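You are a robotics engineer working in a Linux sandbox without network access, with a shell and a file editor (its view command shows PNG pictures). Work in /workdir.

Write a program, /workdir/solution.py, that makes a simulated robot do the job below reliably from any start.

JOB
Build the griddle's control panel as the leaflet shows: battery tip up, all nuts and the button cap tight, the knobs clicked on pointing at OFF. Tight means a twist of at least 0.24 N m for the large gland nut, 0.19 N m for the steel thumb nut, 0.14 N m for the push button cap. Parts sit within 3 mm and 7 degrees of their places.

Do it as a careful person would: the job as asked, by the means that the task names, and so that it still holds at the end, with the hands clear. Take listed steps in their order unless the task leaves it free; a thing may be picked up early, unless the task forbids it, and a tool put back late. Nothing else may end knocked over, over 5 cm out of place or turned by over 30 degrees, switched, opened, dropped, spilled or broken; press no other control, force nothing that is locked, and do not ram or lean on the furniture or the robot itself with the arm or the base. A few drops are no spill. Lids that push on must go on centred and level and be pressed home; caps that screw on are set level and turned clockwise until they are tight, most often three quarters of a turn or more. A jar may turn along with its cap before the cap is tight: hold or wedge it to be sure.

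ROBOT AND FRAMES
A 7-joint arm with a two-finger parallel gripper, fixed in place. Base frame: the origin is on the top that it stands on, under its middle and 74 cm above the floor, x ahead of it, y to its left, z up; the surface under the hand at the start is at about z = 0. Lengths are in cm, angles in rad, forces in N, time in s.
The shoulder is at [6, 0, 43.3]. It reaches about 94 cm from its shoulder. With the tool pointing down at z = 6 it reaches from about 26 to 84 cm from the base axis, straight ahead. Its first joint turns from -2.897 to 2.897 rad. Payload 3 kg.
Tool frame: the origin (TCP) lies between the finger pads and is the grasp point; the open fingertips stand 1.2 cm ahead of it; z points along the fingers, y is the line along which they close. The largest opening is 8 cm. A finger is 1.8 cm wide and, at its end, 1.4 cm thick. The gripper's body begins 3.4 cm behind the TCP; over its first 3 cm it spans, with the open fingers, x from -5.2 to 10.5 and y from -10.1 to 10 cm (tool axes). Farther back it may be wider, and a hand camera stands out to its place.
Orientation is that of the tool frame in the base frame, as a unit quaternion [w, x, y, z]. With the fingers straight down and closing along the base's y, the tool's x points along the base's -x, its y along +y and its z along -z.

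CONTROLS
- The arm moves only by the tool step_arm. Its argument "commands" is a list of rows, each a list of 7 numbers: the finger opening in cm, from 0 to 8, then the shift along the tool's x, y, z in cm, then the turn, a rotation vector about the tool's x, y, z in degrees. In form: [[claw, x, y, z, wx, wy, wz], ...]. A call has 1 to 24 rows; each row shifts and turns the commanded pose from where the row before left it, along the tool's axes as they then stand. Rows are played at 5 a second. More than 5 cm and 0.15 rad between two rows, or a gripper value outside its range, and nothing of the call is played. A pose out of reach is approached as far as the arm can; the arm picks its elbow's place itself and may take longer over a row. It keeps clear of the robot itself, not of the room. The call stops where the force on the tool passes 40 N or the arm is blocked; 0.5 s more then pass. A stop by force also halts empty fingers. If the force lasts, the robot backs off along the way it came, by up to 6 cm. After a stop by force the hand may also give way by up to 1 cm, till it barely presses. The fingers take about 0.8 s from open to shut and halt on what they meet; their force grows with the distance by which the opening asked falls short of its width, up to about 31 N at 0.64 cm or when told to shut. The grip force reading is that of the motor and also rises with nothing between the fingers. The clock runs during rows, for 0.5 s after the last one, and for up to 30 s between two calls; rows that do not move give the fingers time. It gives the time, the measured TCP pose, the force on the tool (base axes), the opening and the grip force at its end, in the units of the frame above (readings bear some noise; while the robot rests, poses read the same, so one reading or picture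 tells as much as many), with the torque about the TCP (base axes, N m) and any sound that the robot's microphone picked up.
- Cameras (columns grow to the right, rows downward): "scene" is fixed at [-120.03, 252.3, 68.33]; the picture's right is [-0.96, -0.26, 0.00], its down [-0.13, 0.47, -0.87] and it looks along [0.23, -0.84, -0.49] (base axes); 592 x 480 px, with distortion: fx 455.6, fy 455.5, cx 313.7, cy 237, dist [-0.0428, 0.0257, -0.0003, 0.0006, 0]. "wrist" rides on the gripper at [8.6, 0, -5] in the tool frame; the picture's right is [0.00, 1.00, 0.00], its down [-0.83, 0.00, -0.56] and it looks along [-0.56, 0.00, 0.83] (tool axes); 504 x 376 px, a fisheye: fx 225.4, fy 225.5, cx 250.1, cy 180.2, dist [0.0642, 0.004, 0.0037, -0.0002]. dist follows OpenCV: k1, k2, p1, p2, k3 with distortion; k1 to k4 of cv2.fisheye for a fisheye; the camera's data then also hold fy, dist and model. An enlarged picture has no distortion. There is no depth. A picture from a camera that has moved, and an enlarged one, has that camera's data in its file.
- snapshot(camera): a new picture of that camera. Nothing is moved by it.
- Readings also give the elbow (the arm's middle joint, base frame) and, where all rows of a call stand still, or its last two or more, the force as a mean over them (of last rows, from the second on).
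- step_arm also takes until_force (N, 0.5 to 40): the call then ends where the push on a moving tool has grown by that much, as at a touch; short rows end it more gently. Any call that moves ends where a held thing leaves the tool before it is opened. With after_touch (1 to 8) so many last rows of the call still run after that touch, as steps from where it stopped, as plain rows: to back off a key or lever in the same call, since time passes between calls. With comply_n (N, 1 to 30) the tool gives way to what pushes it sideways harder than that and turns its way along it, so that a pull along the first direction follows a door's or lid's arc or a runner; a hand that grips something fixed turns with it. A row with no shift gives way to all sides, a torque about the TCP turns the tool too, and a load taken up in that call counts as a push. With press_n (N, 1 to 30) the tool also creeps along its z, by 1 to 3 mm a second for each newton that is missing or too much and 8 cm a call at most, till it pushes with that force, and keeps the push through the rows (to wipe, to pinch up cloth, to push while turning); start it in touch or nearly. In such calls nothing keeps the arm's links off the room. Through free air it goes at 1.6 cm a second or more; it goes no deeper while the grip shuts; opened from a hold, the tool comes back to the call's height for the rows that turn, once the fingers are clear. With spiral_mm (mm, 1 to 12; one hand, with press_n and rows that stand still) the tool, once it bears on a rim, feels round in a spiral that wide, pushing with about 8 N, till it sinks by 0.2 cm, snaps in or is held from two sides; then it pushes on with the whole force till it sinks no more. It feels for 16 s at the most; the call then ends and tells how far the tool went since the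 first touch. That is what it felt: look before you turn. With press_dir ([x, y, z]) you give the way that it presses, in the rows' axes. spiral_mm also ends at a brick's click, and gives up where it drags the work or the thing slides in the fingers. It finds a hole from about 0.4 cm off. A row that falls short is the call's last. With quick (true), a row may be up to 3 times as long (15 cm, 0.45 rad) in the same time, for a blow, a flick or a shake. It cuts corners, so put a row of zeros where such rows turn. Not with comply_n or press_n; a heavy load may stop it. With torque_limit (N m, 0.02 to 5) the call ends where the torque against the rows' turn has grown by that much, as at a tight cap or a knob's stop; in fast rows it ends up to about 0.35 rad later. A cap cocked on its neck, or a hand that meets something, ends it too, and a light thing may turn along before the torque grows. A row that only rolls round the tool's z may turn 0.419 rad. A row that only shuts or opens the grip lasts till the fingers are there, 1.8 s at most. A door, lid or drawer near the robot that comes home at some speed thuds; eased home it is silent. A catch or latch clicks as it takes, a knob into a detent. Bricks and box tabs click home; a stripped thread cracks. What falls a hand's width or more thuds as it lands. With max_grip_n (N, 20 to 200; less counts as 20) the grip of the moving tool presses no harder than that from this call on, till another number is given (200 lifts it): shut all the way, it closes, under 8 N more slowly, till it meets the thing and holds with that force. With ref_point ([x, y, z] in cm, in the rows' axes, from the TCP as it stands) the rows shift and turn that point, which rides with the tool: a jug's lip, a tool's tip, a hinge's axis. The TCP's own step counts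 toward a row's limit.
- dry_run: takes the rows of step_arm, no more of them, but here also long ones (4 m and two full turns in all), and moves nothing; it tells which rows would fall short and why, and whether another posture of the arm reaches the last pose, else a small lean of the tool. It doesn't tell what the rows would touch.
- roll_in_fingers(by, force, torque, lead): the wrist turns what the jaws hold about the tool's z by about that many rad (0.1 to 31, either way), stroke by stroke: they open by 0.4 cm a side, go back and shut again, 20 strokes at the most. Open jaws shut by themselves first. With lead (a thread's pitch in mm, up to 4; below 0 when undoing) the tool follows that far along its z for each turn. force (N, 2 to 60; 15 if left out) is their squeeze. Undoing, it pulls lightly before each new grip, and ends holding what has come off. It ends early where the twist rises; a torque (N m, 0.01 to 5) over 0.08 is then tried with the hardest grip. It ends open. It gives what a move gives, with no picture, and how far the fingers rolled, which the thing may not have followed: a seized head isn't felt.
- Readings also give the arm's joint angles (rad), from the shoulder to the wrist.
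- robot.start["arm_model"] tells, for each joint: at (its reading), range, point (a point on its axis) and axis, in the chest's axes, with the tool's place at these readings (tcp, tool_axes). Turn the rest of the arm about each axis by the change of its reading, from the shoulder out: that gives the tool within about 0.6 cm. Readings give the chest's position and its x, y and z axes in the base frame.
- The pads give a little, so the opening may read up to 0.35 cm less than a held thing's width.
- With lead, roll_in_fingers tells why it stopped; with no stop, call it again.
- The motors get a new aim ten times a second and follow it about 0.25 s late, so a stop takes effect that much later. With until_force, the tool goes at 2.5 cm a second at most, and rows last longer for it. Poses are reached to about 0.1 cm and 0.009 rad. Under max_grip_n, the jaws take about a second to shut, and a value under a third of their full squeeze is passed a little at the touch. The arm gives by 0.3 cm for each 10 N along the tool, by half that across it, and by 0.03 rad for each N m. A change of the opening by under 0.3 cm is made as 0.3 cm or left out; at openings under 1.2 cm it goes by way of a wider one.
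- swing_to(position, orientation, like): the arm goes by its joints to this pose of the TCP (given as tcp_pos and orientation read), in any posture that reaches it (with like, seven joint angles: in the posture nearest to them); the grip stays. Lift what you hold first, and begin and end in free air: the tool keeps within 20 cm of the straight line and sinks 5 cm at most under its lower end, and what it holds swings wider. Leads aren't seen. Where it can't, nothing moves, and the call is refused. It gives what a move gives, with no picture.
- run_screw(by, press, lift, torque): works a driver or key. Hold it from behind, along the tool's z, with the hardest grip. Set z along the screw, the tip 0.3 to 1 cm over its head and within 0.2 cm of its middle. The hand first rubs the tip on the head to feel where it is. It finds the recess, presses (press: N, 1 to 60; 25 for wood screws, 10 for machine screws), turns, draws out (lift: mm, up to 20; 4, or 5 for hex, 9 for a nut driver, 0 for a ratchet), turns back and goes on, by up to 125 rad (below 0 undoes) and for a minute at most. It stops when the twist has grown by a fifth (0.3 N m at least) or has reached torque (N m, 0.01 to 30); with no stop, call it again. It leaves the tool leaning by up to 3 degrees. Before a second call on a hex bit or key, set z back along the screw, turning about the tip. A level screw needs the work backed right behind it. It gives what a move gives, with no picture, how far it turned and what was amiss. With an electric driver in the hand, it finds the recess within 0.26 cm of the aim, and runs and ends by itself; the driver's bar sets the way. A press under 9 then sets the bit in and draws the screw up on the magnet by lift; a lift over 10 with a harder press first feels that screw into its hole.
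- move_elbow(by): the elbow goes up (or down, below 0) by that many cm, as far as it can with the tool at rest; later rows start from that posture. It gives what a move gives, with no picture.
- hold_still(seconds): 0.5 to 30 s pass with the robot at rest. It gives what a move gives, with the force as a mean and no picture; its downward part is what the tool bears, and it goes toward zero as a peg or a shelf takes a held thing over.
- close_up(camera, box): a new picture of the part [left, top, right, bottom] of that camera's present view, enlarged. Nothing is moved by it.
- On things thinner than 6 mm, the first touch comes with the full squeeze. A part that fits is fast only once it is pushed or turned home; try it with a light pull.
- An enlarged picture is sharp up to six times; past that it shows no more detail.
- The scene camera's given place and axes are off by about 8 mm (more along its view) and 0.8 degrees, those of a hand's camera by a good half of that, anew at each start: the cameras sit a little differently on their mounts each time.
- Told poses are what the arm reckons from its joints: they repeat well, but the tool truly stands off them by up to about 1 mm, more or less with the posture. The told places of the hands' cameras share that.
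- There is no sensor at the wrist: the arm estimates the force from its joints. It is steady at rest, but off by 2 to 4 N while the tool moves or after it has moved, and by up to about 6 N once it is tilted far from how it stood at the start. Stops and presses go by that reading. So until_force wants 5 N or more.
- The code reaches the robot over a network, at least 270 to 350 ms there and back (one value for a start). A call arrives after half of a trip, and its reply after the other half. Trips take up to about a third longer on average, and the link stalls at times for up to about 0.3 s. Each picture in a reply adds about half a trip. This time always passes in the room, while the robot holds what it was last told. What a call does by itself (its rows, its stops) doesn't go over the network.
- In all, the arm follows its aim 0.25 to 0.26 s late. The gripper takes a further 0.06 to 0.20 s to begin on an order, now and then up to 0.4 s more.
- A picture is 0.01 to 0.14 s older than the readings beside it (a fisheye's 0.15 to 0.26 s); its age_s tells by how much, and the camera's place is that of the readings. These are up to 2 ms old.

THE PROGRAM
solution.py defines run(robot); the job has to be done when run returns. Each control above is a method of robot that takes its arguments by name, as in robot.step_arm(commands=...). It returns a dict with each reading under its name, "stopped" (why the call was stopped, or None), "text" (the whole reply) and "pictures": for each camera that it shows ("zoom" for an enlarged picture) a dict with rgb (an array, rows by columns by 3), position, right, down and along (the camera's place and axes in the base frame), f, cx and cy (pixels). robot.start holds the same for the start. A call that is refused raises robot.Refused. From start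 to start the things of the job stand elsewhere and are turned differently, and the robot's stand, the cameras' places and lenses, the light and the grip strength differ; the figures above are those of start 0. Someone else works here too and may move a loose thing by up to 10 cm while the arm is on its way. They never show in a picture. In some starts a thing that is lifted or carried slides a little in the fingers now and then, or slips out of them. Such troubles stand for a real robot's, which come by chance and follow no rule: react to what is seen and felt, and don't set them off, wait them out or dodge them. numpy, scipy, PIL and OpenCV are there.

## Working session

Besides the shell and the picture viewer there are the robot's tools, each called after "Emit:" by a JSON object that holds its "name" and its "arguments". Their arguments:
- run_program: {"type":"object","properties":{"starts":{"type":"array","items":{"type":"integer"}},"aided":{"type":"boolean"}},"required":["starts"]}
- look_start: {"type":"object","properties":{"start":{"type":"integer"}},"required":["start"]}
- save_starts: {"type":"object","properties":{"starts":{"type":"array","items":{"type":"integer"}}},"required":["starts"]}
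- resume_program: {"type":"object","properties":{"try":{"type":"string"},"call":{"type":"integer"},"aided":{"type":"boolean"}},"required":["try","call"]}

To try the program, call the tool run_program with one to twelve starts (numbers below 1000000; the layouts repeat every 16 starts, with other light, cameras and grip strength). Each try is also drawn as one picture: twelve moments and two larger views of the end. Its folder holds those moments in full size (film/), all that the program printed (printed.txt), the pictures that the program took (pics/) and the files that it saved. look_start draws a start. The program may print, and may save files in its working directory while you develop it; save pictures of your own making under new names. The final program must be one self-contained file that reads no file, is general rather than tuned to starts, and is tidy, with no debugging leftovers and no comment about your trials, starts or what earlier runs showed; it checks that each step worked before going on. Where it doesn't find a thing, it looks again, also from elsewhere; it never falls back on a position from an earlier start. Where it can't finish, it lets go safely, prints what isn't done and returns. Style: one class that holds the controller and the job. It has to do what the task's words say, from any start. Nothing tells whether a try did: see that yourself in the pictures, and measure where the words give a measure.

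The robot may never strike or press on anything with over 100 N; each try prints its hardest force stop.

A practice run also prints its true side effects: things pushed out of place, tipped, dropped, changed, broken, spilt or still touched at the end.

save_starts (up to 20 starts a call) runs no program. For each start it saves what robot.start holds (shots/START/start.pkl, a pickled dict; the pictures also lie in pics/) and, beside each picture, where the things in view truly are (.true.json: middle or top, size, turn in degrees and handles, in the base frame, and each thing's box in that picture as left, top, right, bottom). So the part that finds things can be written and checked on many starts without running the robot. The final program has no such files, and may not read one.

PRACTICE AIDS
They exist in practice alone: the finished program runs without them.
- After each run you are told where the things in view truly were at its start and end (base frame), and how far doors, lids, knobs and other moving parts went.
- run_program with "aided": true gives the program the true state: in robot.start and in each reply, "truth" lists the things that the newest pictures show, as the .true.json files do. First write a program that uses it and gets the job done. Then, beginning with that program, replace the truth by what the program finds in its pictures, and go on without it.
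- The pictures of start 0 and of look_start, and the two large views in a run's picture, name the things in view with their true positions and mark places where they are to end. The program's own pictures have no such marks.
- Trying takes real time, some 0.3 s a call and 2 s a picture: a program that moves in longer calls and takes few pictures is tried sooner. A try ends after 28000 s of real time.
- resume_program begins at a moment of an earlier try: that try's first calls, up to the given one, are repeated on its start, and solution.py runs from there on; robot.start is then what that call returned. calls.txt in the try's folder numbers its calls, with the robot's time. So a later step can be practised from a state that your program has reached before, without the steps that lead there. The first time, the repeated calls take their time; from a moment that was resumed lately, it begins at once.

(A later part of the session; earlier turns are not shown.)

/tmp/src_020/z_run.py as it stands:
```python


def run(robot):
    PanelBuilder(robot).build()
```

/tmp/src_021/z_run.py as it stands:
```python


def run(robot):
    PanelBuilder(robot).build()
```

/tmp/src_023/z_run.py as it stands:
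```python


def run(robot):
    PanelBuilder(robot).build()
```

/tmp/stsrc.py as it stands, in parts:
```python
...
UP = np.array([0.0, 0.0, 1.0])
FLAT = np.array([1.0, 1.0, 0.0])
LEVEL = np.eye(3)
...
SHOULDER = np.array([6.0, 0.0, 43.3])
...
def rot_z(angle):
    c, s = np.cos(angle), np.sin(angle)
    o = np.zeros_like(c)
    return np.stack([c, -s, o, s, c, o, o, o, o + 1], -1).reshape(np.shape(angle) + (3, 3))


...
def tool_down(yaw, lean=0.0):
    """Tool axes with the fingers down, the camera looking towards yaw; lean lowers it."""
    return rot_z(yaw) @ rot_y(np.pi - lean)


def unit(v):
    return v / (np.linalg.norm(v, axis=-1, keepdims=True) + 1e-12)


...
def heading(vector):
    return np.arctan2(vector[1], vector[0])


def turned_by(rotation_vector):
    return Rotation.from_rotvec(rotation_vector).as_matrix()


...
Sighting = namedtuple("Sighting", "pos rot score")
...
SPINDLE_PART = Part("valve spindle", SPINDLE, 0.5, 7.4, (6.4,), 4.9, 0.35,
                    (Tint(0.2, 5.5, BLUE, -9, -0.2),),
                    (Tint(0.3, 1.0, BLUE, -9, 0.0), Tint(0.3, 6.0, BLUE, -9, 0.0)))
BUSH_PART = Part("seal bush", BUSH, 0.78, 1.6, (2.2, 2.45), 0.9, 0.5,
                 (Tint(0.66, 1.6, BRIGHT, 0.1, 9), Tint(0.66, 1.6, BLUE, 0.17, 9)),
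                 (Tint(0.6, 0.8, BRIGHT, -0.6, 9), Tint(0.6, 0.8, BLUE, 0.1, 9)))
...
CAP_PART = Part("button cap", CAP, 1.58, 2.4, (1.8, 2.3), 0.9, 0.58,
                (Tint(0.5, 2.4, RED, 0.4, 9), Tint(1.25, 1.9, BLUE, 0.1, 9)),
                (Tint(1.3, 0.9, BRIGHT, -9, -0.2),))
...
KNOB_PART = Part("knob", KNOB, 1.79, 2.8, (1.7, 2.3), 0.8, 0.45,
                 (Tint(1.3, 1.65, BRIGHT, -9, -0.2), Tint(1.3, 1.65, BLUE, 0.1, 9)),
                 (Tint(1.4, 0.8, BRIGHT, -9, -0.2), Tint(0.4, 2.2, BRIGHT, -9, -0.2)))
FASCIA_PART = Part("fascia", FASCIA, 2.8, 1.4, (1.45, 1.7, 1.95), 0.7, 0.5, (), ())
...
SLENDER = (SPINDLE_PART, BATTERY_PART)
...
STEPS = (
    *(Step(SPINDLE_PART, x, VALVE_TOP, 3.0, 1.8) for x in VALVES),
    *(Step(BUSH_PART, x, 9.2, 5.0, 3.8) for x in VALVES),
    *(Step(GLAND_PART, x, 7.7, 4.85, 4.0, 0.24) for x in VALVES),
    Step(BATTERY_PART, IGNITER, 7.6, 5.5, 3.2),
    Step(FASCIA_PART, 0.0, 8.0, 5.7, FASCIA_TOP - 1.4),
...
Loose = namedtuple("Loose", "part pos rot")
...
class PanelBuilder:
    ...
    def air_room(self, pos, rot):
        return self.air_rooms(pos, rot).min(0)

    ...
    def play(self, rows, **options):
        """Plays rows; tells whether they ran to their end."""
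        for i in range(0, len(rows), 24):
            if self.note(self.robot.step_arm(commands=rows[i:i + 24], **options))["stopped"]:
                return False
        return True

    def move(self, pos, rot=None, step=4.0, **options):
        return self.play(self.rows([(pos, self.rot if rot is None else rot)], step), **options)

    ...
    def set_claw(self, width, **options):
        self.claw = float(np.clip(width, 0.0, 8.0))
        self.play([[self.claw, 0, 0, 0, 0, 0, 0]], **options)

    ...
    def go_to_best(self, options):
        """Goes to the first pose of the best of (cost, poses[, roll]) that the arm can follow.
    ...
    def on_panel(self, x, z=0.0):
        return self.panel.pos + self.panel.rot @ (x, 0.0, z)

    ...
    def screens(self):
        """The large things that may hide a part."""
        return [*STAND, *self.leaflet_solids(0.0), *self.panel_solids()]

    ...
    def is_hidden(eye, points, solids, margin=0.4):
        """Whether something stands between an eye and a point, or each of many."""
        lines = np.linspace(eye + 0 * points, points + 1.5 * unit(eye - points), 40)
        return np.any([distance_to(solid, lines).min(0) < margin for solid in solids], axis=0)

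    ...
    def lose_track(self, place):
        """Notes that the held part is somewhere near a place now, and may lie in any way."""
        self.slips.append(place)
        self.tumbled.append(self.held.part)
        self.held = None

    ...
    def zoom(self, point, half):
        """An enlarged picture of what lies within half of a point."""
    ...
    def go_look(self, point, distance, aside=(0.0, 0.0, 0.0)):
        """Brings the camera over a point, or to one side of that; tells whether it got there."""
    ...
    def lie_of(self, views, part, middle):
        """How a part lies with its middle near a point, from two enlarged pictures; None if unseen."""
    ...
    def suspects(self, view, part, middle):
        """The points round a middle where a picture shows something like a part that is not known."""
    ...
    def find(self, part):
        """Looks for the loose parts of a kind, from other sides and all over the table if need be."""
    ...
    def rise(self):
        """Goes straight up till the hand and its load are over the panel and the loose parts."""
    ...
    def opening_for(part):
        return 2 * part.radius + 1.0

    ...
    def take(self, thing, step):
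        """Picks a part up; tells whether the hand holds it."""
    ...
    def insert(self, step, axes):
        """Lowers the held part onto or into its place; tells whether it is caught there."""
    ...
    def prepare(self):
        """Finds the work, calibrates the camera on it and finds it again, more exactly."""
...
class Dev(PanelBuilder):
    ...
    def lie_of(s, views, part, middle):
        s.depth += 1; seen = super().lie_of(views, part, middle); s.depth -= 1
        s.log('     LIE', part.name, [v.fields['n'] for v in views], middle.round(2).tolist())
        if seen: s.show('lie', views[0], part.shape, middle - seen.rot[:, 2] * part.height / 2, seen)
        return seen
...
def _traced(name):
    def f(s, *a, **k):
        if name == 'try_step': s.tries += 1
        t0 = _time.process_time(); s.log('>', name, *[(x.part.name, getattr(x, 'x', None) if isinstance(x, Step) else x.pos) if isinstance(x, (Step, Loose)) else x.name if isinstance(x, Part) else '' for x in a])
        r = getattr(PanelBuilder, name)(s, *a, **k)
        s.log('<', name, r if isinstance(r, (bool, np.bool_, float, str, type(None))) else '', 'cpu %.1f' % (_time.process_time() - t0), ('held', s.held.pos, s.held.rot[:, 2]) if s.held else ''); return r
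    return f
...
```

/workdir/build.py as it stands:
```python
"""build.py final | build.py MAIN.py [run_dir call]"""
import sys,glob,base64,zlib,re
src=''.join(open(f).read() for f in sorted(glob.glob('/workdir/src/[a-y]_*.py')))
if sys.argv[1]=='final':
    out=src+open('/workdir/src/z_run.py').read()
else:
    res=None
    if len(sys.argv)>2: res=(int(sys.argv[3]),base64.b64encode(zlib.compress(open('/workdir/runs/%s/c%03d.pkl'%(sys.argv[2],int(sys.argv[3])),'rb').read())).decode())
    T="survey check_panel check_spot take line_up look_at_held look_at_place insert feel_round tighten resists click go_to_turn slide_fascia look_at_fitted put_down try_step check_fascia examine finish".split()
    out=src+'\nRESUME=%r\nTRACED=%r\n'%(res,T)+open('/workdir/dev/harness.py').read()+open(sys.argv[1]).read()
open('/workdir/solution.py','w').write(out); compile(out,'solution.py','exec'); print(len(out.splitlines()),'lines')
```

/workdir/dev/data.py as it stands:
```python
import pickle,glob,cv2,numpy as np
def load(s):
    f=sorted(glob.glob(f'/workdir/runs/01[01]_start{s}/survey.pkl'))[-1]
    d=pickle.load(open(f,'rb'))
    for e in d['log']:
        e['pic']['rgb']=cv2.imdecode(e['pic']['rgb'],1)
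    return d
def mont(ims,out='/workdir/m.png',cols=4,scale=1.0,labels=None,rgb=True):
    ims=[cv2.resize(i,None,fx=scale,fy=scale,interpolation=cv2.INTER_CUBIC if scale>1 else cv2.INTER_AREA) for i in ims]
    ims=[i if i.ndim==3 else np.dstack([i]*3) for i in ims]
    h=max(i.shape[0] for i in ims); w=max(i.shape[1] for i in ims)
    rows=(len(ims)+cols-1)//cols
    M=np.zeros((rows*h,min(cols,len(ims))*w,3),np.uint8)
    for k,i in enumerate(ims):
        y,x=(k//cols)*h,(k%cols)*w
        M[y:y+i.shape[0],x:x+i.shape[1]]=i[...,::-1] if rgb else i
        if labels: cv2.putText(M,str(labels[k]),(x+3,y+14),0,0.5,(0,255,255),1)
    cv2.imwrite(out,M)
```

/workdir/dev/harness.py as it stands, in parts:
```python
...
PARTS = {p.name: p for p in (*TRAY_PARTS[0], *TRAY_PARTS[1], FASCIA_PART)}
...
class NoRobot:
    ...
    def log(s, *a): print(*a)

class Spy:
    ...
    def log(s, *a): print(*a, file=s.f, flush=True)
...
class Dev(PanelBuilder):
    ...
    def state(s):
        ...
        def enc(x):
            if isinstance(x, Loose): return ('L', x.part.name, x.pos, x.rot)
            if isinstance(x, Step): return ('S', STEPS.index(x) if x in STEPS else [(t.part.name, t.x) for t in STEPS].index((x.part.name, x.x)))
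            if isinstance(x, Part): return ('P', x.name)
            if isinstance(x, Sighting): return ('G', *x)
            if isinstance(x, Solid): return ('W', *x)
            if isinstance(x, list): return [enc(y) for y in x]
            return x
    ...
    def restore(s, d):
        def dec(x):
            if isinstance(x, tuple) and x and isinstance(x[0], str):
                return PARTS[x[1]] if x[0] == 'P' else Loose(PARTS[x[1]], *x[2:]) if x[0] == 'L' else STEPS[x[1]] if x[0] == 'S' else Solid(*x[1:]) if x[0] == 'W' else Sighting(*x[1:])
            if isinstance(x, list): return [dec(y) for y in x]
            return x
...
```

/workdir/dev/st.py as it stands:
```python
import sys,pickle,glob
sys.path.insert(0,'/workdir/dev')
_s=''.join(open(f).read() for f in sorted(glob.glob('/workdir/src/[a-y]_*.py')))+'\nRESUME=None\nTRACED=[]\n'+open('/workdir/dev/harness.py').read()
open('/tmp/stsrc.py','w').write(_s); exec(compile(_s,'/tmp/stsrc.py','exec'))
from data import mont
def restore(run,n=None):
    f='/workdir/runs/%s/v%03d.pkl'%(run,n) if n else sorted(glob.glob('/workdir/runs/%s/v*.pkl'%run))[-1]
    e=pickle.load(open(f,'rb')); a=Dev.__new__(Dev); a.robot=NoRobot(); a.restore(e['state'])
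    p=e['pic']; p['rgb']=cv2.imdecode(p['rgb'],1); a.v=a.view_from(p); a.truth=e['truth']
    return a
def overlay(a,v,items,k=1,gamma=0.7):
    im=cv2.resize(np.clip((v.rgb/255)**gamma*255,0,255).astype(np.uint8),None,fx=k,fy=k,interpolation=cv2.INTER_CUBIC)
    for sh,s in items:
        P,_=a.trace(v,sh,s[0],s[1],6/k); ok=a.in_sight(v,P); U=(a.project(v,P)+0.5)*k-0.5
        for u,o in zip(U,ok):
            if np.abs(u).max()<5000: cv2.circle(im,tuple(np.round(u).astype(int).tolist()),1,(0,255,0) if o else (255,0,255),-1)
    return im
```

View /workdir/runs/027_start37/film.png

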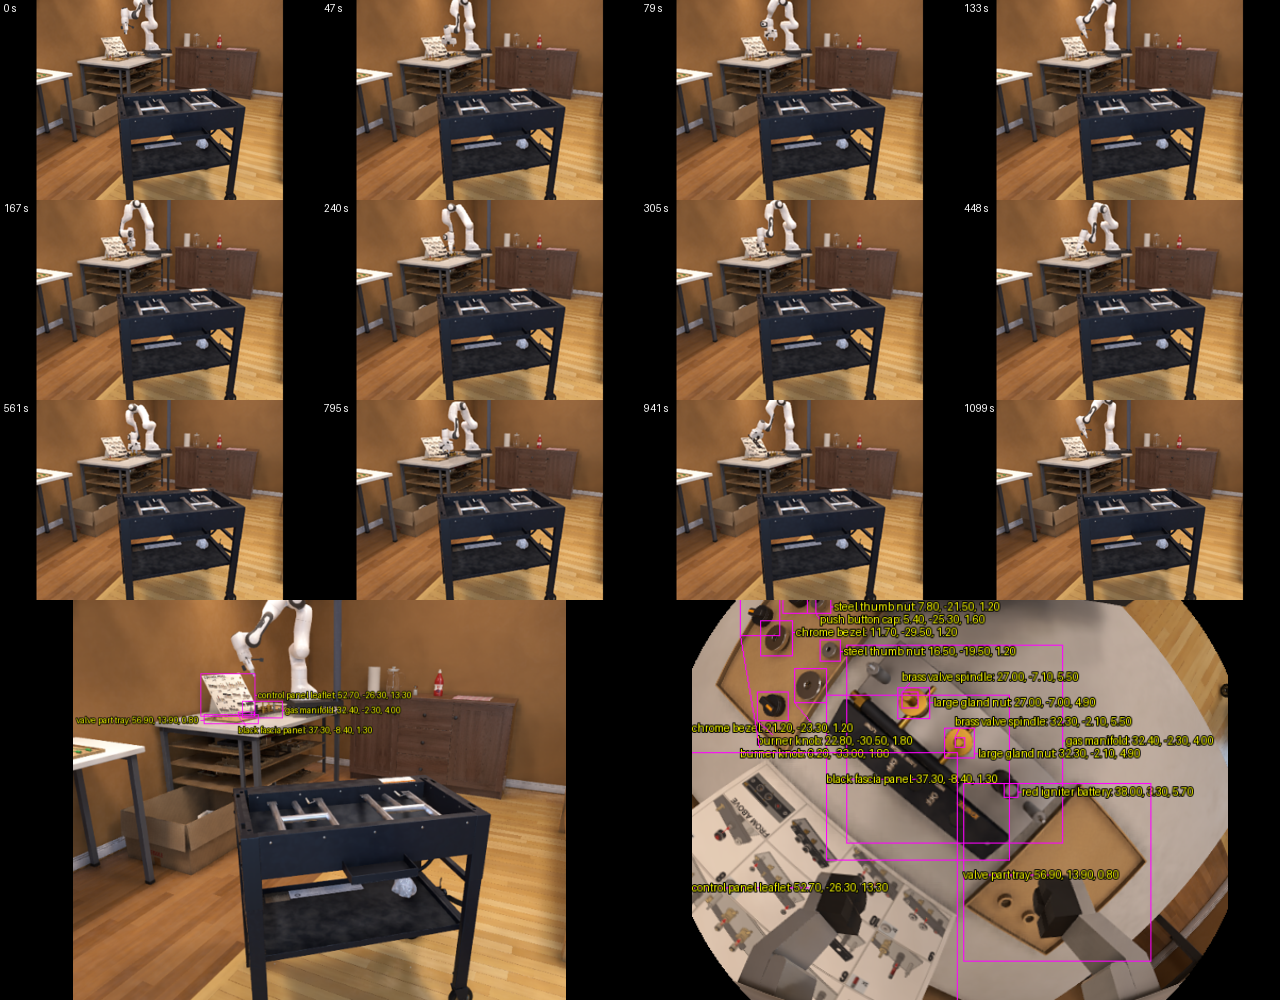

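```bash
cd /workdir; cat runs/023*/printed.txt | cut -c1-200; python - <<'E'
import pickle,glob
f=sorted(glob.glob('/workdir/runs/023_start45/v*.pkl'))[-5]
e=pickle.load(open(f,'rb'))
for t in e['truth']: print({k:v for k,v in t.items() if k not in('box','boxes')})
E
cat dev/drop.py | head -60; cat dev/sus.py
```

```text
valve spindle t0 OK 119s
battery t113 miss t113 miss t113 miss t113 miss t113 miss t113 miss t113 miss 53s
gland nut t150 down t178 down t99 miss t99 miss t99 miss t99 miss t99 miss 278s
seal bush t86 miss t86 miss t86 miss t86 miss t86 miss t86 miss t86 miss 140s
knob t87 down t0 OK 167s
button cap t0 OK 75s
bezel t0 OK 85s
thumb nut t0 miss t0 miss t0 OK 171s
 | calls 470 time 1363 cpu 566
 | calls 67 time 156 cpu 54
valve spindle notfound 554s
SLIP 202 [35.04 35.69 14.56]
SLIP 220 [27.47 41.06 14.27]
battery t0 OK slip t0 OK 148s
gland nut t178 miss t178 miss t178 miss t178 miss t178 miss t178 miss t178 miss 98s
seal bush t90 miss t90 miss t90 miss t90 miss t90 miss t90 miss t90 miss 112s
knob notfound 514s
button cap lost 535s
bezel t15 miss t15 miss t15 miss t15 miss t15 miss t15 miss t15 miss 171s
thumb nut t179 miss t179 miss t179 miss t179 miss t179 miss t179 miss t179 miss 178s
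 | calls 816 time 2600 cpu 1389
{'name': 'gas manifold', 'centre': [23.5, 11.6, 4.0], 'size': [31.6, 11.5, 8.0], 'yaw': -90.0, 'tilt': 0, 'foot_top_z': [0.0, 8.0]}
{'name': 'black fascia panel', 'centre': [39.9, 10.9, 0.7], 'size': [30.4, 5.6, 1.4], 'yaw': -88.0, 'tilt': 0, 'foot_top_z': [0.0, 1.4]}
{'name': 'brass valve spindle', 'centre': [38.0, 46.0, 4.1], 'size': [1.6, 1.6, 7.4], 'yaw': -90.0, 'tilt': 0, 'foot_top_z': [0.4, 7.8]}
{'name': 'chrome bezel', 'centre': [24.8, -6.6, 1.1], 'size': [4.4, 4.2, 1.5], 'yaw': 31.0, 'tilt': 24, 'foot_top_z': [-0.8, 2.9]}
{'name': 'white seal bush', 'centre': [26.2, 31.4, 1.2], 'size': [1.6, 1.5, 1.6], 'yaw': -81.0, 'tilt': 0, 'foot_top_z': [0.4, 2.0]}
{'name': 'chrome bezel', 'centre': [29.2, -23.3, 1.2], 'size': [4.4, 4.2, 1.5], 'yaw': -92.0, 'tilt': 0, 'foot_top_z': [0.4, 1.9]}
{'name': 'steel thumb nut', 'centre': [20.5, -2.8, 2.0], 'size': [2.4, 2.3, 1.5], 'yaw': 123.0, 'tilt': 180, 'foot_top_z': [1.2, 2.7]}
{'name': 'burner knob', 'centre': [38.8, -7.4, 1.9], 'size': [3.6, 3.5, 2.8], 'yaw': -175.0, 'tilt': 82, 'foot_top_z': [-0.1, 3.9]}
{'name': 'large gland nut', 'centre': [24.4, 14.9, 2.1], 'size': [3.4, 3.2, 1.8], 'yaw': 12.0, 'tilt': 180, 'foot_top_z': [1.2, 3.0]}
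{'name': 'steel thumb nut', 'centre': [21.1, -18.3, 1.2], 'size': [2.4, 2.3, 1.5], 'yaw': -92.0, 'tilt': 0, 'foot_top_z': [0.4, 1.9]}
{'name': 'burner knob', 'centre': [35.9, -26.9, 1.8], 'size': [3.6, 3.5, 2.8], 'yaw': 34.0, 'tilt': 0, 'foot_top_z': [0.4, 3.3]}
{'name': 'push button cap', 'centre': [23.7, -24.2, 1.6], 'size': [3.2, 3.1, 2.4], 'yaw': 91.0, 'tilt': 0, 'foot_top_z': [0.4, 2.8]}
{'name': 'knob tray', 'centre': [29.9, -19.0, 0.7], 'size': [22.0, 27.0, 1.4], 'yaw': -92.0, 'tilt': 0, 'foot_top_z': [0.0, 1.4]}
{'name': 'control panel leaflet', 'centre': [55.7, 0.6, 13.3], 'size': [42.0, 19.3, 26.5], 'yaw': -91.0, 'tilt': 0, 'foot_top_z': [0.0, 26.5]}
{'name': 'flame shield', 'centre': [18.5, -22.0, -14.1], 'size': [23.1, 4.0, 1.9], 'yaw': -90.0, 'tilt': 0, 'foot_top_z': [-15.1, -13.2]}
{'name': 'burner tray', 'centre': [20.5, -22.0, -14.4], 'size': [26.0, 33.0, 2.2], 'yaw': -90.0, 'tilt': 0, 'foot_top_z': [-15.5, -13.3]}

def main(a):
    import json
    rng = np.random.default_rng(int(abs(a.pos[0] * 1000 + a.robot.start['joint angles'][0] * 1e5)))
    a.prepare()
    for part in (SPINDLE_PART, KNOB_PART): a.find(part)
    things = sorted([t for t in a.loose if t.part is not FASCIA_PART], key=lambda t: -t.part.height)
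    notes = []
    for k, thing in enumerate(things):
        part = thing.part
        step = [s for s in STEPS if s.part is part][0]._replace(x=0.0)
        try:
            if not a.take(thing, step): continue
            side = np.sign((thing.pos - a.panel.pos) @ a.panel.rot[:, 0])
            for _ in range(20):
                kind = rng.choice(3, p=[0.35, 0.35, 0.3])
                xy = ((rng.uniform(-14, 14), rng.uniform(-1, 1)), (side * rng.uniform(5, 20), rng.uniform(3, 12)), (rng.uniform(-45, -20), rng.uniform(-22, -12)))[kind]
                pos = a.panel.pos + a.panel.rot @ (*xy, 0) + (10.5 + a.held.pos[2] + rng.uniform(0, 2)) * UP
                v = rot_z(rng.uniform(0, 6.28)) @ (rng.uniform(0, 4), 0, 0) * (kind > 0)
                opts = [(0.0, [(pos - 2 * v, tool_down(y, l)), (pos + v, tool_down(y, l))]) for y in np.arange(8) * 0.785 for l in [rng.uniform(-0.25, 0.25)]]
                opts = [o for o in opts if min(a.air_room(*p) for p in o[1]) > 0.3]
                if opts and a.go_to_best(opts): break
            else: continue
            d = [float(x) for x in v @ a.rot]; a.held = None; a.claw = a.opening_for(part)
            a.play([[0.0, *d, 0, 0, 0], [a.claw, *d, 0, 0, 0], [a.claw, *d, 0, 0, 0], [a.claw, 0, 0, 0, 0, 0, 0]])
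        except Slip:
            pos = a.pos
        a.claw = 6.0; a.set_claw(6.0); a.rise()
        a.checkpoint('dropped ' + part.name)
        old = {}
        if not a.go_look(pos * FLAT, 36.0): continue
        a.zoom(pos * FLAT, 19.0); n = a.robot.n
        notes.append((part.name, pos, n)); a.log('DROPPED', part.name, pos, n)
    pickle.dump(notes, open('drops.pkl', 'wb'))
    a.checkpoint('all dropped')
    seen = []
    for x, y in ((0, 8), (-25, 8), (25, 8), (-32, -17), (0, -8)):
        p = a.panel.pos + a.panel.rot @ (x, y, 0)
        if a.go_look(p, 36.0):
            a.zoom(p, 19.0); a.log('WIDE', a.robot.n)
            for t in list(a.robot.truth):
                m = np.array(t['centre'])
                if any(w in t['name'] for w in ('spindle', 'bush', 'nut', 'battery', 'cap', 'bezel', 'knob')) and 'tray' not in t['name'] and all(np.linalg.norm(m - q) > 0.5 for q in seen):
                    seen.append(m); a.zoom(m, 4.5); a.log('ZOOM', a.robot.n, t)
    for m in seen:
        if a.go_look(m, 17.0):
            a.zoom(m, 4.5); a.log('CLOSE', a.robot.n, m)
"""offline test of suspects on the pictures after a drop"""
import sys,time; sys.path.insert(0,'/workdir/dev')
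from fall import *
def cases():
    for s in (5,2):
        run='021_start%d'%s
        for l in open('/workdir/runs/%s/log.txt'%run):
            if l.startswith('DROPPED'): yield run,int(l.split()[-1]),l[8:l.index('[')-1],np.array(l[l.index('[')+1:l.index(']')].split(),float)
def one(c):
    run,n,name,pos=c; a=restore(run,n); a.robot.log=lambda *x:None; part=PARTS[name]; t0=time.process_time()
    T=[t for t in a.truth if (name in t['name'] or name=='button cap' and 'cap' in t['name']) and 'tray' not in t['name']]
    T=[t for t in T if all(np.linalg.norm((np.array(t['centre'])-u.pos)[:2])>1 for u in a.loose if u.part is part)]
    M=a.suspects(a.v,part,pos*FLAT); U=a.project(a.v,np.array(M)) if M else np.zeros((0,2))
    d=[min([np.linalg.norm(u-a.project(a.v,np.array(t['centre'])))*36/a.v.focal[0] for t in T],default=99) for u in U]
    rank=[i for i,x in enumerate(d) if x<1.3]
    return '%s:%d %-6s n%d rank %s/%d z%s %.0fs'%(run[9:],n,name[-6:],len(T),rank[:1],len(M),[t['centre'][2] for t in T],time.process_time()-t0)
if __name__=='__main__':
    with Pool(2) as p: L=p.map(one,list(cases()))
    for i in range(0,len(L),3): print(' | '.join(x.ljust(46) for x in L[i:i+3]))
```

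```bash
cd /workdir; cp -r src /tmp/src_027; cat > dev/drop.py <<'E'

def drop(a, rng, thing, step):
    part = thing.part
    u = rng.uniform(0, 1) if rng.random() < (0.55 if part in SLENDER else 0.8) else -1
    goal = a.on_panel(step.x)
    if u < 0:
        a.move(a.pos * FLAT + (0.4 + a.held.pos[2] + rng.uniform(2.5, 9)) * UP); v = np.array([*rng.normal(0, 0.15, 2), 1.0])
    else:
        pos = (thing.pos * (1 - u) + goal * u) * FLAT + (10.0 + a.held.pos[2] + rng.uniform(0, 2.5)) * UP
        v = unit((goal - thing.pos) * FLAT) * rng.uniform(0.5, 3) * min(1, 5 * u, 5 - 5 * u)
        if part is FASCIA_PART:
            rot = rot_z(rng.normal(0, 0.1)) @ a.rot @ turned_by(rng.normal(0, 0.05, 3)); opts = [(0.0, [(pos - 2 * v, rot), (pos + v, rot)])]
        else: opts = [(0.0, [(pos - 2 * v, tool_down(y, l)), (pos + v, tool_down(y, l))]) for y in np.arange(8) * 0.785 for l in [rng.uniform(-0.2, 0.2)]]
        a.go_to_best([o for o in opts if min(a.air_room(*p) for p in o[1]) > 0.3])
    d = [float(x) for x in v @ a.rot]; a.lose_track(a.pos); a.claw = a.opening_for(part)
    a.play([[0.0, *d, 0, 0, 0], [a.claw, *d, 0, 0, 0], [a.claw, *d, 0, 0, 0], [a.claw, 0, 0, 0, 0, 0, 0]])
    a.rise(); return u

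def truths(a, part):
    key = 'cap' if part is CAP_PART else part.name
    T = [t for t in a.robot.truth if key in t['name'] and 'tray' not in t['name'] and 'camp' not in t['name']]
    return [t for t in T if all(np.linalg.norm((np.array(t['centre']) - u.pos - u.rot[:, 2] * u.part.height / 2)[:2]) > 1.0 for u in a.loose if u.part.name == part.name)]

def main(a):
    rng = np.random.default_rng(int(abs(a.pos[0] * 1000 + a.robot.start['joint angles'][0] * 1e5)))
    a.prepare()
    for part in (SPINDLE_PART, KNOB_PART, FASCIA_PART): a.find(part)
    notes = []; todo = list(a.loose)
    for step in [s for s in STEPS if s.part is not FASCIA_PART] + [STEPS[7]]:
        part = step.part
        things = [t for t in todo if t.part is part]
        if not things: continue
        thing = things[0]; todo = [t for t in todo if t is not thing]; u = -2
        try:
            for k in range(3 if part is FASCIA_PART else 1):
                if part is FASCIA_PART: thing = a.find(part)[0]
                if a.take(thing, step): break
            else: continue
            u = drop(a, rng, thing, step)
        except Slip: a.rise(); a.set_claw(a.opening_for(part))
        place = a.slips[-1] * FLAT
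        if not a.go_look(place, 36.0): continue
        a.zoom(place, 19.0); far = a.robot.n; T = truths(a, part)
        t = min(T, key=lambda t: np.linalg.norm(t['centre'] - place), default=None)
        if t is None: a.log('GONE', part.name); print('gone', part.name); continue
        middle = np.array(t['centre']) + rng.normal(0, 0.4, 3); close = []; screens = a.screens()
        sides = 8.0 * rot_z(heading(SHOULDER - middle) + np.array([0.0, 1.0, -1.0, 2.0, -2.0, 3.0]))[:, :, 0]
        far_off = 30.0 if part is FASCIA_PART else 17.0
        for aside in (np.zeros(3), *sides[::1 if part is not FASCIA_PART else 2]):
            if len(close) < 3 and (part is FASCIA_PART or not a.is_hidden(middle + 17.0 * UP + aside, middle, screens, 0.8)) and a.go_look(middle, far_off, aside):
                a.zoom(middle, 18.0 if part is FASCIA_PART else 2.0 + 0.5 * max(part.height, 4.0)); close.append(a.robot.n)
        notes.append(dict(part=part.name, place=place, far=far, close=close, middle=middle, truth=t, u=u))
        print(part.name[-5:], '%.1f' % u, 't%d z%.1f d%.0f' % (t['tilt'], t['centre'][2], np.linalg.norm((t['centre'] - place)[:2])), end='; ')
        lying = 30 < t['tilt'] < 150
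        fake = part._replace(radius=max(part.radius, 0.4 * part.height), height=2 * part.radius) if lying else part._replace(waist=0)
        a.loose.append(Loose(fake, np.array(t['centre']) - fake.height / 2 * UP, LEVEL))
        pickle.dump(notes, open('drops.pkl', 'wb'))
E
python - <<'E'
import re
s=open('/workdir/dev/harness.py').read()
s=s.replace("if isinstance(x, Loose): return ('L', x.part.name, x.pos, x.rot)","if isinstance(x, Loose): return ('L', x.part.name, x.pos, x.rot) if x.part is PARTS[x.part.name] else ('F', x.part.name, x.pos, x.rot, x.part.radius, x.part.height)")
s=s.replace("                return PARTS[x[1]] if x[0] == 'P'","                if x[0] == 'F': return Loose(PARTS[x[1]]._replace(radius=x[4], height=x[5]), *x[2:4])\n                return PARTS[x[1]] if x[0] == 'P'")
open('/workdir/dev/harness.py','w').write(s)
E
python build.py dev/drop.py
```

```text
1982 lines
```

Emit:
{"name": "run_program", "arguments": {"starts": [1,2,4,7,10,13], "aided": true}}

```text
start 1: the program ran to its end; ended at 723 s after 385 calls; force stops 0; side effects: none; picture: runs/028_start1/film.png
truly, at the start (base frame, cm): gas manifold middle [24.1, 25.6, 4.0], turned -80.0 degrees; black fascia panel middle [37.3, 25.0, 0.7], turned -92.0 degrees; brass valve spindle middle [38.0, 61.0, 4.1], turned -90.0 degrees; white seal bush middle [17.7, 55.3, 1.2], turned 140.0 degrees; chrome bezel middle [30.9, -1.4, 1.2], turned -23.0 degrees; brass valve spindle middle [38.0, 49.0, 4.1], turned -90.0 degrees; white seal bush middle [29.1, 46.9, 1.2], turned 44.0 degrees; chrome bezel middle [29.0, -9.5, 1.2], turned -90.0 degrees; red igniter battery middle [38.0, 55.0, 2.9], turned -90.0 degrees; large gland nut middle [22.4, 62.9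, 1.3], turned -33.0 degrees; steel thumb nut middle [20.7, 1.5, 1.2], turned -90.0 degrees; burner knob middle [37.7, -0.5, 1.8], turned -90.0 degrees; large gland nut middle [21.9, 47.3, 1.3], turned -30.0 degrees; steel thumb nut middle [20.7, -4.7, 1.2], turned -90.0 degrees; burner knob middle [39.2, -13.5, 1.8], turned 3.0 degrees; push button cap middle [22.5, -13.8, 1.6], turned -161.0 degrees
truly, at the end (base frame, cm): gas manifold middle [24.1, 25.6, 4.0], turned -80.0 degrees; black fascia panel middle [38.9, 22.1, 0.7], turned -92.0 degrees; brass valve spindle middle [32.7, 25.5, 0.7], turned 37.0 degrees; white seal bush middle [22.5, 33.5, 8.1], turned 23.0 degrees; chrome bezel middle [30.6, -1.3, 1.2], turned -21.0 degrees; brass valve spindle middle [25.5, 27.3, 4.9], turned -60.0 degrees; white seal bush middle [28.6, 45.0, 1.2], turned 0.0 degrees; chrome bezel middle [27.5, 3.4, 1.5], turned -62.0 degrees; large gland nut middle [29.6, 34.6, 1.6], turned 8.0 degrees; steel thumb nut middle [23.4, 2.7, 1.2], turned -90.0 degrees; burner knob middle [26.8, 20.9, 3.4], turned 93.0 degrees; large gland nut middle [21.4, 27.3, 2.8], turned 46.0 degrees; steel thumb nut middle [25.1, 4.0, 1.4], turned -78.0 degrees; burner knob middle [34.6, -2.4, 1.8], turned -138.0 degrees; control panel leaflet middle [56.4, 27.0, 13.3], turned -89.0 degrees; knob tray middle [29.5, -5.0, 0.7], turned -90.0 degrees
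indle 0.9 t0 z4.9 d2; indle 0.7 t80 z1.4 d9;  bush 0.1 t0 z1.2 d1;  bush 0.6 t53 z8.1 d2; d nut 0.8 t90 z2.8 d7; d nut 0.7 t150 z1.6 d6; ttery -1.0 t109 z1.9 d2; b nut -1.0 t0 z1.2 d0; b nut 0.6 t49 z1.4 d4; n cap 0.7 t90 z1.5 d16; bezel -1.0 t0 z1.2 d0; bezel 0.5 t26 z1.5 d5; knob 0.9 t140 z3.4 d1; knob 0.4 t0 z1.8 d3;  | calls 368 time 723 cpu 124

start 2: the program ran to its end; ended at 711 s after 387 calls; force stops 0; side effects: none; picture: runs/028_start2/film.png
truly, at the start (base frame, cm): gas manifold middle [37.7, 4.9, 4.0], turned -154.0 degrees; black fascia panel middle [50.6, -5.5, 0.7], turned -132.0 degrees; brass valve spindle middle [73.5, 19.8, 4.1], turned -135.0 degrees; white seal bush middle [67.0, 31.7, 1.2], turned -82.0 degrees; chrome bezel middle [22.5, -17.3, 1.2], turned 32.0 degrees; brass valve spindle middle [65.0, 11.3, 4.1], turned -135.0 degrees; white seal bush middle [52.5, 24.0, 1.2], turned -19.0 degrees; red igniter battery middle [70.0, 8.2, 2.5], turned 44.0 degrees; large gland nut middle [59.5, 33.3, 1.3], turned -16.0 degrees; steel thumb nut middle [19.6, -10.0, 1.2], turned -134.0 degrees; burner knob middle [28.5, -23.2, 1.8], turned 44.0 degrees; large gland nut middle [54.7, 19.8, 1.3], turned -55.0 degrees; push button cap middle [11.7, -22.7, 1.6], turned 49.0 degrees; valve part tray middle [63.3, 21.6, 0.8], turned -135.0 degrees
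truly, at the end (base frame, cm): gas manifold middle [37.7, 4.9, 4.0], turned -154.0 degrees; black fascia panel middle [39.2, 2.4, 5.1], turned -142.0 degrees; brass valve spindle middle [51.0, 2.7, 0.7], turned -56.0 degrees; chrome bezel middle [31.8, -9.8, 0.8], turned 4.0 degrees; brass valve spindle middle [65.0, 11.4, 4.1], turned -133.0 degrees; white seal bush middle [52.3, 24.1, 1.2], turned -19.0 degrees; chrome bezel middle [32.2, 7.5, 2.0], turned -44.0 degrees; red igniter battery middle [72.3, 9.0, 0.7], turned 114.0 degrees; large gland nut middle [39.2, 10.7, 2.1], turned -106.0 degrees; steel thumb nut middle [20.3, -8.6, 1.2], turned -179.0 degrees; burner knob middle [41.3, -5.5, 1.4], turned -144.0 degrees; large gland nut middle [40.6, 16.9, 0.9], turned -176.0 degrees; burner knob middle [25.9, -28.3, 1.8], turned -44.0 degrees; push button cap middle [18.8, -15.4, 1.6], turned -9.0 degrees; valve part tray middle [63.2, 21.6, 0.8], turned -135.0 degrees; control panel leaflet middle [57.9, -21.6, 13.3], turned -135.0 degrees
SLIP 87 [65.04 11.38 14.91]
indle -2.0 t0 z4.1 d0; indle 0.6 t93 z0.7 d9;  bush -1.0 t0 z1.2 d0; d nut 0.7 t180 z0.9 d7; d nut 0.7 t0 z2.1 d4; ttery -1.0 t90 z0.7 d2; b nut 0.9 t90 z2.3 d7; b nut 0.2 t0 z1.2 d4; n cap 0.3 t0 z1.6 d3; bezel 0.3 t0 z0.8 d8; bezel 1.0 t180 z2.0 d6; knob 0.7 t0 z1.4 d9; knob 0.1 t0 z1.8 d1; ascia 0.9 t37 z5.1 d1;  | calls 387 time 710 cpu 98

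start 4: the program ran to its end; ended at 680 s after 348 calls; force stops 0; side effects: none; picture: runs/028_start4/film.png
truly, at the start (base frame, cm): gas manifold middle [30.3, -2.3, 4.0], turned -138.0 degrees; black fascia panel middle [42.2, -15.5, 0.7], turned -135.0 degrees; brass valve spindle middle [66.5, 12.7, 4.1], turned -135.0 degrees; white seal bush middle [57.6, 29.8, 0.8], turned -126.0 degrees; brass valve spindle middle [58.0, 4.2, 4.1], turned -135.0 degrees; white seal bush middle [53.1, 7.0, 1.2], turned 136.0 degrees; red igniter battery middle [64.1, 9.8, 2.9], turned 65.0 degrees; large gland nut middle [60.4, 22.5, 1.3], turned 18.0 degrees; large gland nut middle [48.1, 12.4, 1.3], turned 176.0 degrees; burner knob middle [14.3, -36.2, 1.8], turned -78.0 degrees; camp grill knob middle [44.6, 34.7, -13.7], turned -135.0 degrees; valve part tray middle [56.2, 14.5, 0.8], turned -135.0 degrees; camp grill knob middle [49.1, 39.2, -13.7], turned -135.0 degrees
truly, at the end (base frame, cm): gas manifold middle [30.2, -2.3, 4.0], turned -138.0 degrees; black fascia panel middle [37.1, -9.5, 0.7], turned -141.0 degrees; brass valve spindle middle [51.0, 3.0, 1.6], turned 26.0 degrees; white seal bush middle [57.6, 29.8, 0.8], turned -126.0 degrees; chrome bezel middle [28.3, -6.5, 2.3], turned 53.0 degrees; brass valve spindle middle [58.0, 4.2, 4.1], turned -135.0 degrees; white seal bush middle [56.3, 11.4, 1.2], turned 141.0 degrees; chrome bezel middle [16.6, -18.2, 1.3], turned -70.0 degrees; red igniter battery middle [63.8, 9.9, 2.9], turned 65.0 degrees; large gland nut middle [60.3, 22.7, 1.3], turned 18.0 degrees; steel thumb nut middle [13.0, -21.8, 1.2], turned 71.0 degrees; burner knob middle [23.7, -10.2,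 3.3], turned 160.0 degrees; large gland nut middle [38.9, 3.6, 2.8], turned -46.0 degrees; steel thumb nut middle [35.7, 0.4, 2.3], turned 0.0 degrees; burner knob middle [14.7, -36.8, 1.8], turned -78.0 degrees; push button cap middle [8.5, -20.4, 1.6], turned -90.0 degrees
indle -1.0 t0 z4.1 d0; indle 0.3 t90 z1.9 d7;  bush -1.0 t180 z1.2 d5; d nut 0.7 t90 z2.8 d1; d nut -1.0 t0 z1.3 d0; ttery -1.0 t0 z2.9 d0; b nut 0.8 t90 z2.3 d2; b nut -1.0 t0 z1.2 d1; n cap 0.2 t0 z1.6 d2; bezel 0.7 t23 z2.3 d3; bezel 0.6 t9 z1.3 d2; knob -1.0 t0 z1.8 d1; knob 0.9 t33 z3.3 d1; ascia 0.5 t0 z0.7 d1;  | calls 346 time 679 cpu 107

start 7: the program ran to its end; ended at 730 s after 368 calls; force stops 0; side effects: cp spindle0 was dropped, not set down; cp gland0 was dropped, not set down; cp spindle1 was dropped, not set down; picture: runs/028_start7/film.png
truly, at the start (base frame, cm): gas manifold middle [26.0, -6.6, 4.0], turned -134.0 degrees; black fascia panel middle [36.8, -18.5, 0.7], turned -133.0 degrees; brass valve spindle middle [62.9, 9.2, 4.1], turned -135.0 degrees; white seal bush middle [59.0, 15.4, 1.2], turned -10.0 degrees; chrome bezel middle [14.2, -23.4, 1.2], turned 153.0 degrees; brass valve spindle middle [54.4, 0.7, 4.1], turned -135.0 degrees; white seal bush middle [50.8, 16.6, 1.2], turned 73.0 degrees; chrome bezel middle [6.8, -38.7, 1.2], turned 74.0 degrees; red igniter battery middle [62.0, 4.8, 2.9], turned -29.0 degrees; large gland nut middle [48.7, 21.2, 1.3], turned 37.0 degrees; steel thumb nut middle [8.6, -20.6, 1.2], turned -135.0 degrees; burner knob middle [17.8, -33.1, 1.8], turned 88.0 degrees; large gland nut middle [40.8, 10.1, 1.3], turned -140.0 degrees; steel thumb nut middle [5.8, -23.8, 1.2], turned -59.0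 degrees; burner knob middle [15.4, -42.0, 1.8], turned 138.0 degrees; push button cap middle [-0.5, -29.8, 1.6], turned -135.0 degrees
truly, at the end (base frame, cm): gas manifold middle [26.0, -6.6, 4.0], turned -134.0 degrees; black fascia panel middle [32.8, -14.9, 1.3], turned -145.0 degrees; brass valve spindle middle [43.6, 1.4, 3.7], turned -143.0 degrees; chrome bezel middle [21.3, -7.7, 2.0], turned 179.0 degrees; brass valve spindle middle [34.7, -8.2, 0.7], turned 32.0 degrees; white seal bush middle [36.7, 3.9, 2.0], turned -102.0 degrees; chrome bezel middle [9.3, -32.7, 1.2], turned 103.0 degrees; red igniter battery middle [61.3, 5.1, 2.9], turned -29.0 degrees; large gland nut middle [27.6, -3.8, 2.1], turned -65.0 degrees; steel thumb nut middle [13.3, -17.4, 1.6], turned -134.0 degrees; burner knob middle [27.1, -27.7, 1.4], turned 68.0 degrees; large gland nut middle [42.6, 12.5, 1.3], turned 107.0 degrees; steel thumb nut middle [11.7, -1.0, 1.1], turned -10.0 degrees; burner knob middle [15.3, -42.1, 1.8], turned 137.0 degrees; push button cap middle [-0.3, -30.2, 1.6], turned -135.0 degrees; control panel leaflet middle [47.7, -31.5, 13.3], turned -136.0 degrees
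indle 0.5 t0 z3.7 d3; indle 0.5 t93 z0.7 d9;  bush 0.6 t0 z2.0 d4;  bush 0.1 t0 z1.2 d0; d nut 0.9 t0 z2.1 d4; d nut 0.1 t180 z1.3 d4; ttery -1.0 t0 z2.9 d1; b nut 0.5 t90 z1.1 d13; b nut 0.6 t5 z1.6 d5; n cap -1.0 t0 z1.6 d0; bezel 0.9 t180 z2.0 d3; bezel 0.2 t0 z1.2 d4; knob 0.3 t134 z1.4 d9; knob -1.0 t0 z1.8 d0; ascia 0.9 t173 z1.3 d8;  | calls 360 time 729 cpu 127

start 10: the program ran to its end; ended at 680 s after 352 calls; force stops 0; side effects: none; picture: runs/028_start10/film.png
truly, at the start (base frame, cm): gas manifold middle [24.7, -10.1, 4.0], turned -90.0 degrees; black fascia panel middle [38.9, -10.4, 0.7], turned -84.0 degrees; brass valve spindle middle [38.3, 28.4, 4.1], turned -88.0 degrees; white seal bush middle [30.7, 29.0, 1.2], turned -178.0 degrees; chrome bezel middle [28.9, -34.4, 1.2], turned -92.0 degrees; brass valve spindle middle [38.7, 16.4, 4.1], turned -88.0 degrees; white seal bush middle [33.5, 8.1, 0.8], turned -94.0 degrees; chrome bezel middle [30.6, -47.3, 1.2], turned -133.0 degrees; red igniter battery middle [41.7, 22.5, 2.9], turned -116.0 degrees; large gland nut middle [19.0, 30.4, 1.3], turned -2.0 degrees; steel thumb nut middle [21.9, -31.9, 1.2], turned -93.0 degrees; burner knob middle [36.2, -36.7, 1.8], turned 37.0 degrees; large gland nut middle [24.2, 17.7, 1.3], turned 54.0 degrees; steel thumb nut middle [20.4, -38.3, 1.2], turned -92.0 degrees; burner knob middle [37.3, -43.6, 1.8], turned -92.0 degrees; push button cap middle [20.2, -45.0, 1.6], turned -92.0 degrees
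truly, at the end (base frame, cm): gas manifold middle [24.7, -10.1, 4.0], turned -90.0 degrees; black fascia panel middle [37.0, -11.6, 0.7], turned -85.0 degrees; brass valve spindle middle [34.8, 30.1, 1.7], turned -119.0 degrees; white seal bush middle [30.0, 26.2, 1.2], turned -102.0 degrees; chrome bezel middle [26.8, -27.5, 2.1], turned -98.0 degrees; brass valve spindle middle [41.5, 8.1, 0.7], turned 75.0 degrees; white seal bush middle [32.2, 4.5, 0.8], turned -138.0 degrees; chrome bezel middle [30.3, -47.4, 1.2], turned -133.0 degrees; red igniter battery middle [41.5, 22.2, 2.9], turned -112.0 degrees; large gland nut middle [18.9, 30.3, 1.3], turned -2.0 degrees; steel thumb nut middle [21.3, -29.8, 1.5], turned -49.0 degrees; burner knob middle [29.8, -33.3, 1.8], turned -33.0 degrees; large gland nut middle [21.0, 1.4, 2.8], turned -151.0 degrees; steel thumb nut middle [26.0, 0.8, 2.0], turned 168.0 degrees; burner knob middle [36.1, -40.8, 1.8], turned -89.0 degrees; push button cap middle [20.8, -34.4, 1.6], turned -44.0 degrees
indle 0.2 t93 z0.7 d7; indle -1.0 t104 z1.7 d4;  bush 0.1 t0 z1.2 d1;  bush 0.2 t0 z0.8 d1; d nut -1.0 t0 z1.3 d0; d nut 0.5 t90 z2.8 d5; SLIP 173 [41.03 21.85 14.97]
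ttery -2.0 t0 z2.9 d1; b nut 1.0 t0 z2.0 d2; b nut 0.3 t90 z1.5 d2; n cap 0.3 t0 z1.6 d4; bezel 0.3 t4 z2.1 d1; bezel -1.0 t0 z1.2 d0; knob 0.1 t0 z1.8 d1; knob 0.5 t134 z1.8 d4;  | calls 351 time 680 cpu 119

start 13: the program ran to its end; ended at 706 s after 362 calls; force stops 0; side effects: none; picture: runs/028_start13/film.png
truly, at the start (base frame, cm): gas manifold middle [23.5, 11.6, 4.0], turned -90.0 degrees; black fascia panel middle [39.8, 10.9, 0.7], turned -88.0 degrees; brass valve spindle middle [38.0, 46.0, 4.1], turned -90.0 degrees; white seal bush middle [41.4, 39.9, 1.2], turned -154.0 degrees; chrome bezel middle [29.5, -14.2, 1.2], turned -92.0 degrees; brass valve spindle middle [38.0, 34.0, 4.1], turned -90.0 degrees; white seal bush middle [26.2, 31.4, 1.2], turned -81.0 degrees; chrome bezel middle [29.2, -23.2, 1.2], turned -92.0 degrees; red igniter battery middle [38.0, 40.0, 2.9], turned -90.0 degrees; large gland nut middle [21.1, 46.7, 1.3], turned 80.0 degrees; steel thumb nut middle [21.3, -11.9, 1.2], turned -92.0 degrees; burner knob middle [37.2, -12.8, 1.8], turned -74.0 degrees; large gland nut middle [23.0, 38.2, 1.3], turned 114.0 degrees; steel thumb nut middle [21.1, -18.1, 1.2], turned -92.0 degrees; burner knob middle [35.9, -26.8, 1.8], turned 34.0 degrees; push button cap middle [23.1, -24.9, 1.6], turned 115.0 degrees
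truly, at the end (base frame, cm): gas manifold middle [23.5, 11.6, 4.0], turned -90.0 degrees; black fascia panel middle [38.3, 11.0, 0.7], turned -89.0 degrees; brass valve spindle middle [37.6, 43.7, 4.1], turned -90.0 degrees; white seal bush middle [41.8, 39.8, 1.2], turned -155.0 degrees; chrome bezel middle [29.3, -14.3, 1.2], turned -89.0 degrees; brass valve spindle middle [34.1, 30.1, 1.7], turned -47.0 degrees; white seal bush middle [23.7, 13.8, 2.0], turned -45.0 degrees; chrome bezel middle [29.2, -23.3, 1.2], turned -86.0 degrees; red igniter battery middle [36.1, 37.2, 2.9], turned -104.0 degrees; large gland nut middle [22.9, 24.7, 6.8], turned 46.0 degrees; steel thumb nut middle [20.8, 13.6, 2.3], turned -58.0 degrees; burner knob middle [33.5, -2.2, 1.4], turned 43.0 degrees; large gland nut middle [23.5, 15.8, 2.8], turned -177.0 degrees; steel thumb nut middle [18.0, -12.7, 1.2], turned 160.0 degrees; burner knob middle [33.9, -10.4, 1.8], turned 153.0 degrees; push button cap middle [23.0, 16.6, 4.8], turned -11.0 degrees
indle 0.0 t81 z1.8 d5; indle 0.1 t0 z4.1 d0;  bush 0.9 t0 z2.0 d2;  bush -1.0 t0 z1.2 d0; d nut 0.8 t34 z2.8 d3; d nut 0.5 t50 z6.8 d1; ttery 0.1 t0 z2.9 d2; b nut 0.7 t90 z2.3 d4; b nut 0.3 t180 z1.2 d4; n cap 0.9 t33 z4.8 d6; bezel -1.0 t0 z1.2 d0; SLIP 269 [ 29.21 -23.23   9.36]
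bezel -2.0 t0 z1.2 d0; knob 0.4 t0 z1.4 d4; knob 0.4 t134 z1.8 d6;  | calls 358 time 706 cpu 123
```

```bash
cd /workdir; cat > dev/fall.py <<'E'
"""offline tests on the drop dataset: fall.py lie|sus|false"""
import os; os.environ['OMP_NUM_THREADS']=os.environ['OPENBLAS_NUM_THREADS']='1'
import sys,time; sys.path.insert(0,'/workdir/dev')
from st import *
from multiprocessing import Pool
cv2.setNumThreads(1)
def cases(fascia=False):
    out=[]
    for f in sorted(glob.glob('/workdir/runs/02[89]*/drops.pkl')+glob.glob('/workdir/runs/03*/drops.pkl')):
        for c in pickle.load(open(f,'rb')):
            if (c['part']=='fascia')==fascia: out.append(dict(c,run=f.split('/')[-2]))
    return out
def quiet(run,n):
    a=restore(run,n); a.robot.log=lambda *x:None; return a
def tag(c): return '%s:%d %s t%d z%.1f'%(c['run'][9:],c['close'][0] if c['close'] else c['far'],c['part'].replace(' nut','')[-5:],c['truth']['tilt'],c['truth']['centre'][2])
def judge(c,seen):
    part=PARTS[c['part']]
    if seen is None: return False,'none'
    d=np.linalg.norm(seen.pos+seen.rot[:,2]*part.height/2-c['truth']['centre']); t=np.degrees(np.arccos(np.clip(seen.rot[2,2],-1,1)))
    dt=abs(t-c['truth']['tilt']); dt=min(dt,abs(180-t-c['truth']['tilt'])) if part is BUSH_PART else dt
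    return d<0.4 and dt<12,'d%.1f t%.0f s%.2f'%(d,t,seen.score)
def lie(c):
    if not c['close']: return c,None,0
    A=[quiet(c['run'],n) for n in c['close'][:2]]; t0=time.process_time()
    return c,A[0].lie_of([a.v for a in A],PARTS[c['part']],c['middle']),time.process_time()-t0
def false(c):
    A=[quiet(c['run'],n) for n in c['close'][:2]]; rng=np.random.default_rng(c['far'])
    P=[p for p in PARTS.values() if p.name not in (c['part'],'fascia')]; p=P[rng.integers(len(P))]
    seen=A[0].lie_of([a.v for a in A],p,c['middle']) if A else None
    return c,p.name,seen and tuple(seen)
def sus(c):
    a=quiet(c['run'],c['far']); part=PARTS[c['part']]; t0=time.process_time(); m=np.array(c['truth']['centre'])
    M=a.suspects(a.v,part,c['place'])
    d=[np.linalg.norm(np.cross(unit(m-a.v.pos),u-m)) for u in M]
    rank=[i for i,x in enumerate(d) if x<0.9+0.2*part.height]
    return c,rank[0] if rank else None,len(M),time.process_time()-t0
def table(L,n=3,w=46):
    for i in range(0,len(L),n): print(' | '.join(x.ljust(w) for x in L[i:i+n]))
def _lie(c):
    c,s,t=lie(c); return c,s and tuple(s),t
if __name__=='__main__':
    with Pool(2) as p:
        if 'lie' in sys.argv:
            R=[(c,s and Sighting(*s),t) for c,s,t in p.map(_lie,cases(),1)]; pickle.dump([(c,s and tuple(s)) for c,s,t in R],open('/tmp/lie.pkl','wb'))
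            J=[(c,*judge(c,s)) for c,s,t in R]
            table([tag(c)+' '+x for c,ok,x in J if not ok]); print('ok',sum(j[1] for j in J),'of',len(J),'cpu %.1f'%np.mean([r[2] for r in R]),'low scores',sorted(round(float(r[1].score),2) for r,j in zip(R,J) if j[1])[:12])
        if 'false' in sys.argv:
            R=p.map(false,cases(),1); R=sorted([r for r in R if r[2]],key=lambda r:-r[2][2]); pickle.dump(R,open('/tmp/false.pkl','wb'))
            table(['%s as %s %.2f'%(tag(c),n[:9],s[2]) for c,n,s in R[:12]])
        if 'sus' in sys.argv:
            R=p.map(sus,cases(),1)
            table(['%s f%d rank %s/%d'%(tag(c),c['far'],r,n) for c,r,n,t in R if r!=0]); print('first',sum(r[1]==0 for r in R),'top3',sum(r[1] in (0,1,2) for r in R),'of',len(R),'cpu %.1f'%np.mean([r[3] for r in R]))
E
time python dev/fall.py lie
```

```text
1:254 n cap t90 z1.5 none                      | 13:105  bush t0 z2.0 d0.3 t18 s0.58            | 13:197 thumb t90 z2.3 d0.6 t134 s0.34         
2:305 bezel t180 z2.0 d0.7 t8 s0.66            | 4:191 thumb t90 z2.3 d0.4 t138 s0.27           | 7:87 indle t93 z0.7 d0.6 t107 s0.50           
7:205 thumb t90 z1.1 none                      | 7:258 bezel t180 z2.0 d0.7 t3 s0.68            | 7:276 bezel t0 z1.2 d0.6 t45 s0.34            
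ok 73 of 82 cpu 3.7 low scores [0.42, 0.47, 0.49, 0.51, 0.56, 0.59, 0.59, 0.62, 0.62, 0.62, 0.63, 0.66]
real	2m37.873s
user	5m4.035s
sys	0m1.121s
```

```bash
cd /workdir; time timeout 570 python dev/fall.py sus
```

```text
real	9m30.017s
user	0m0.554s
sys	0m0.085s
```

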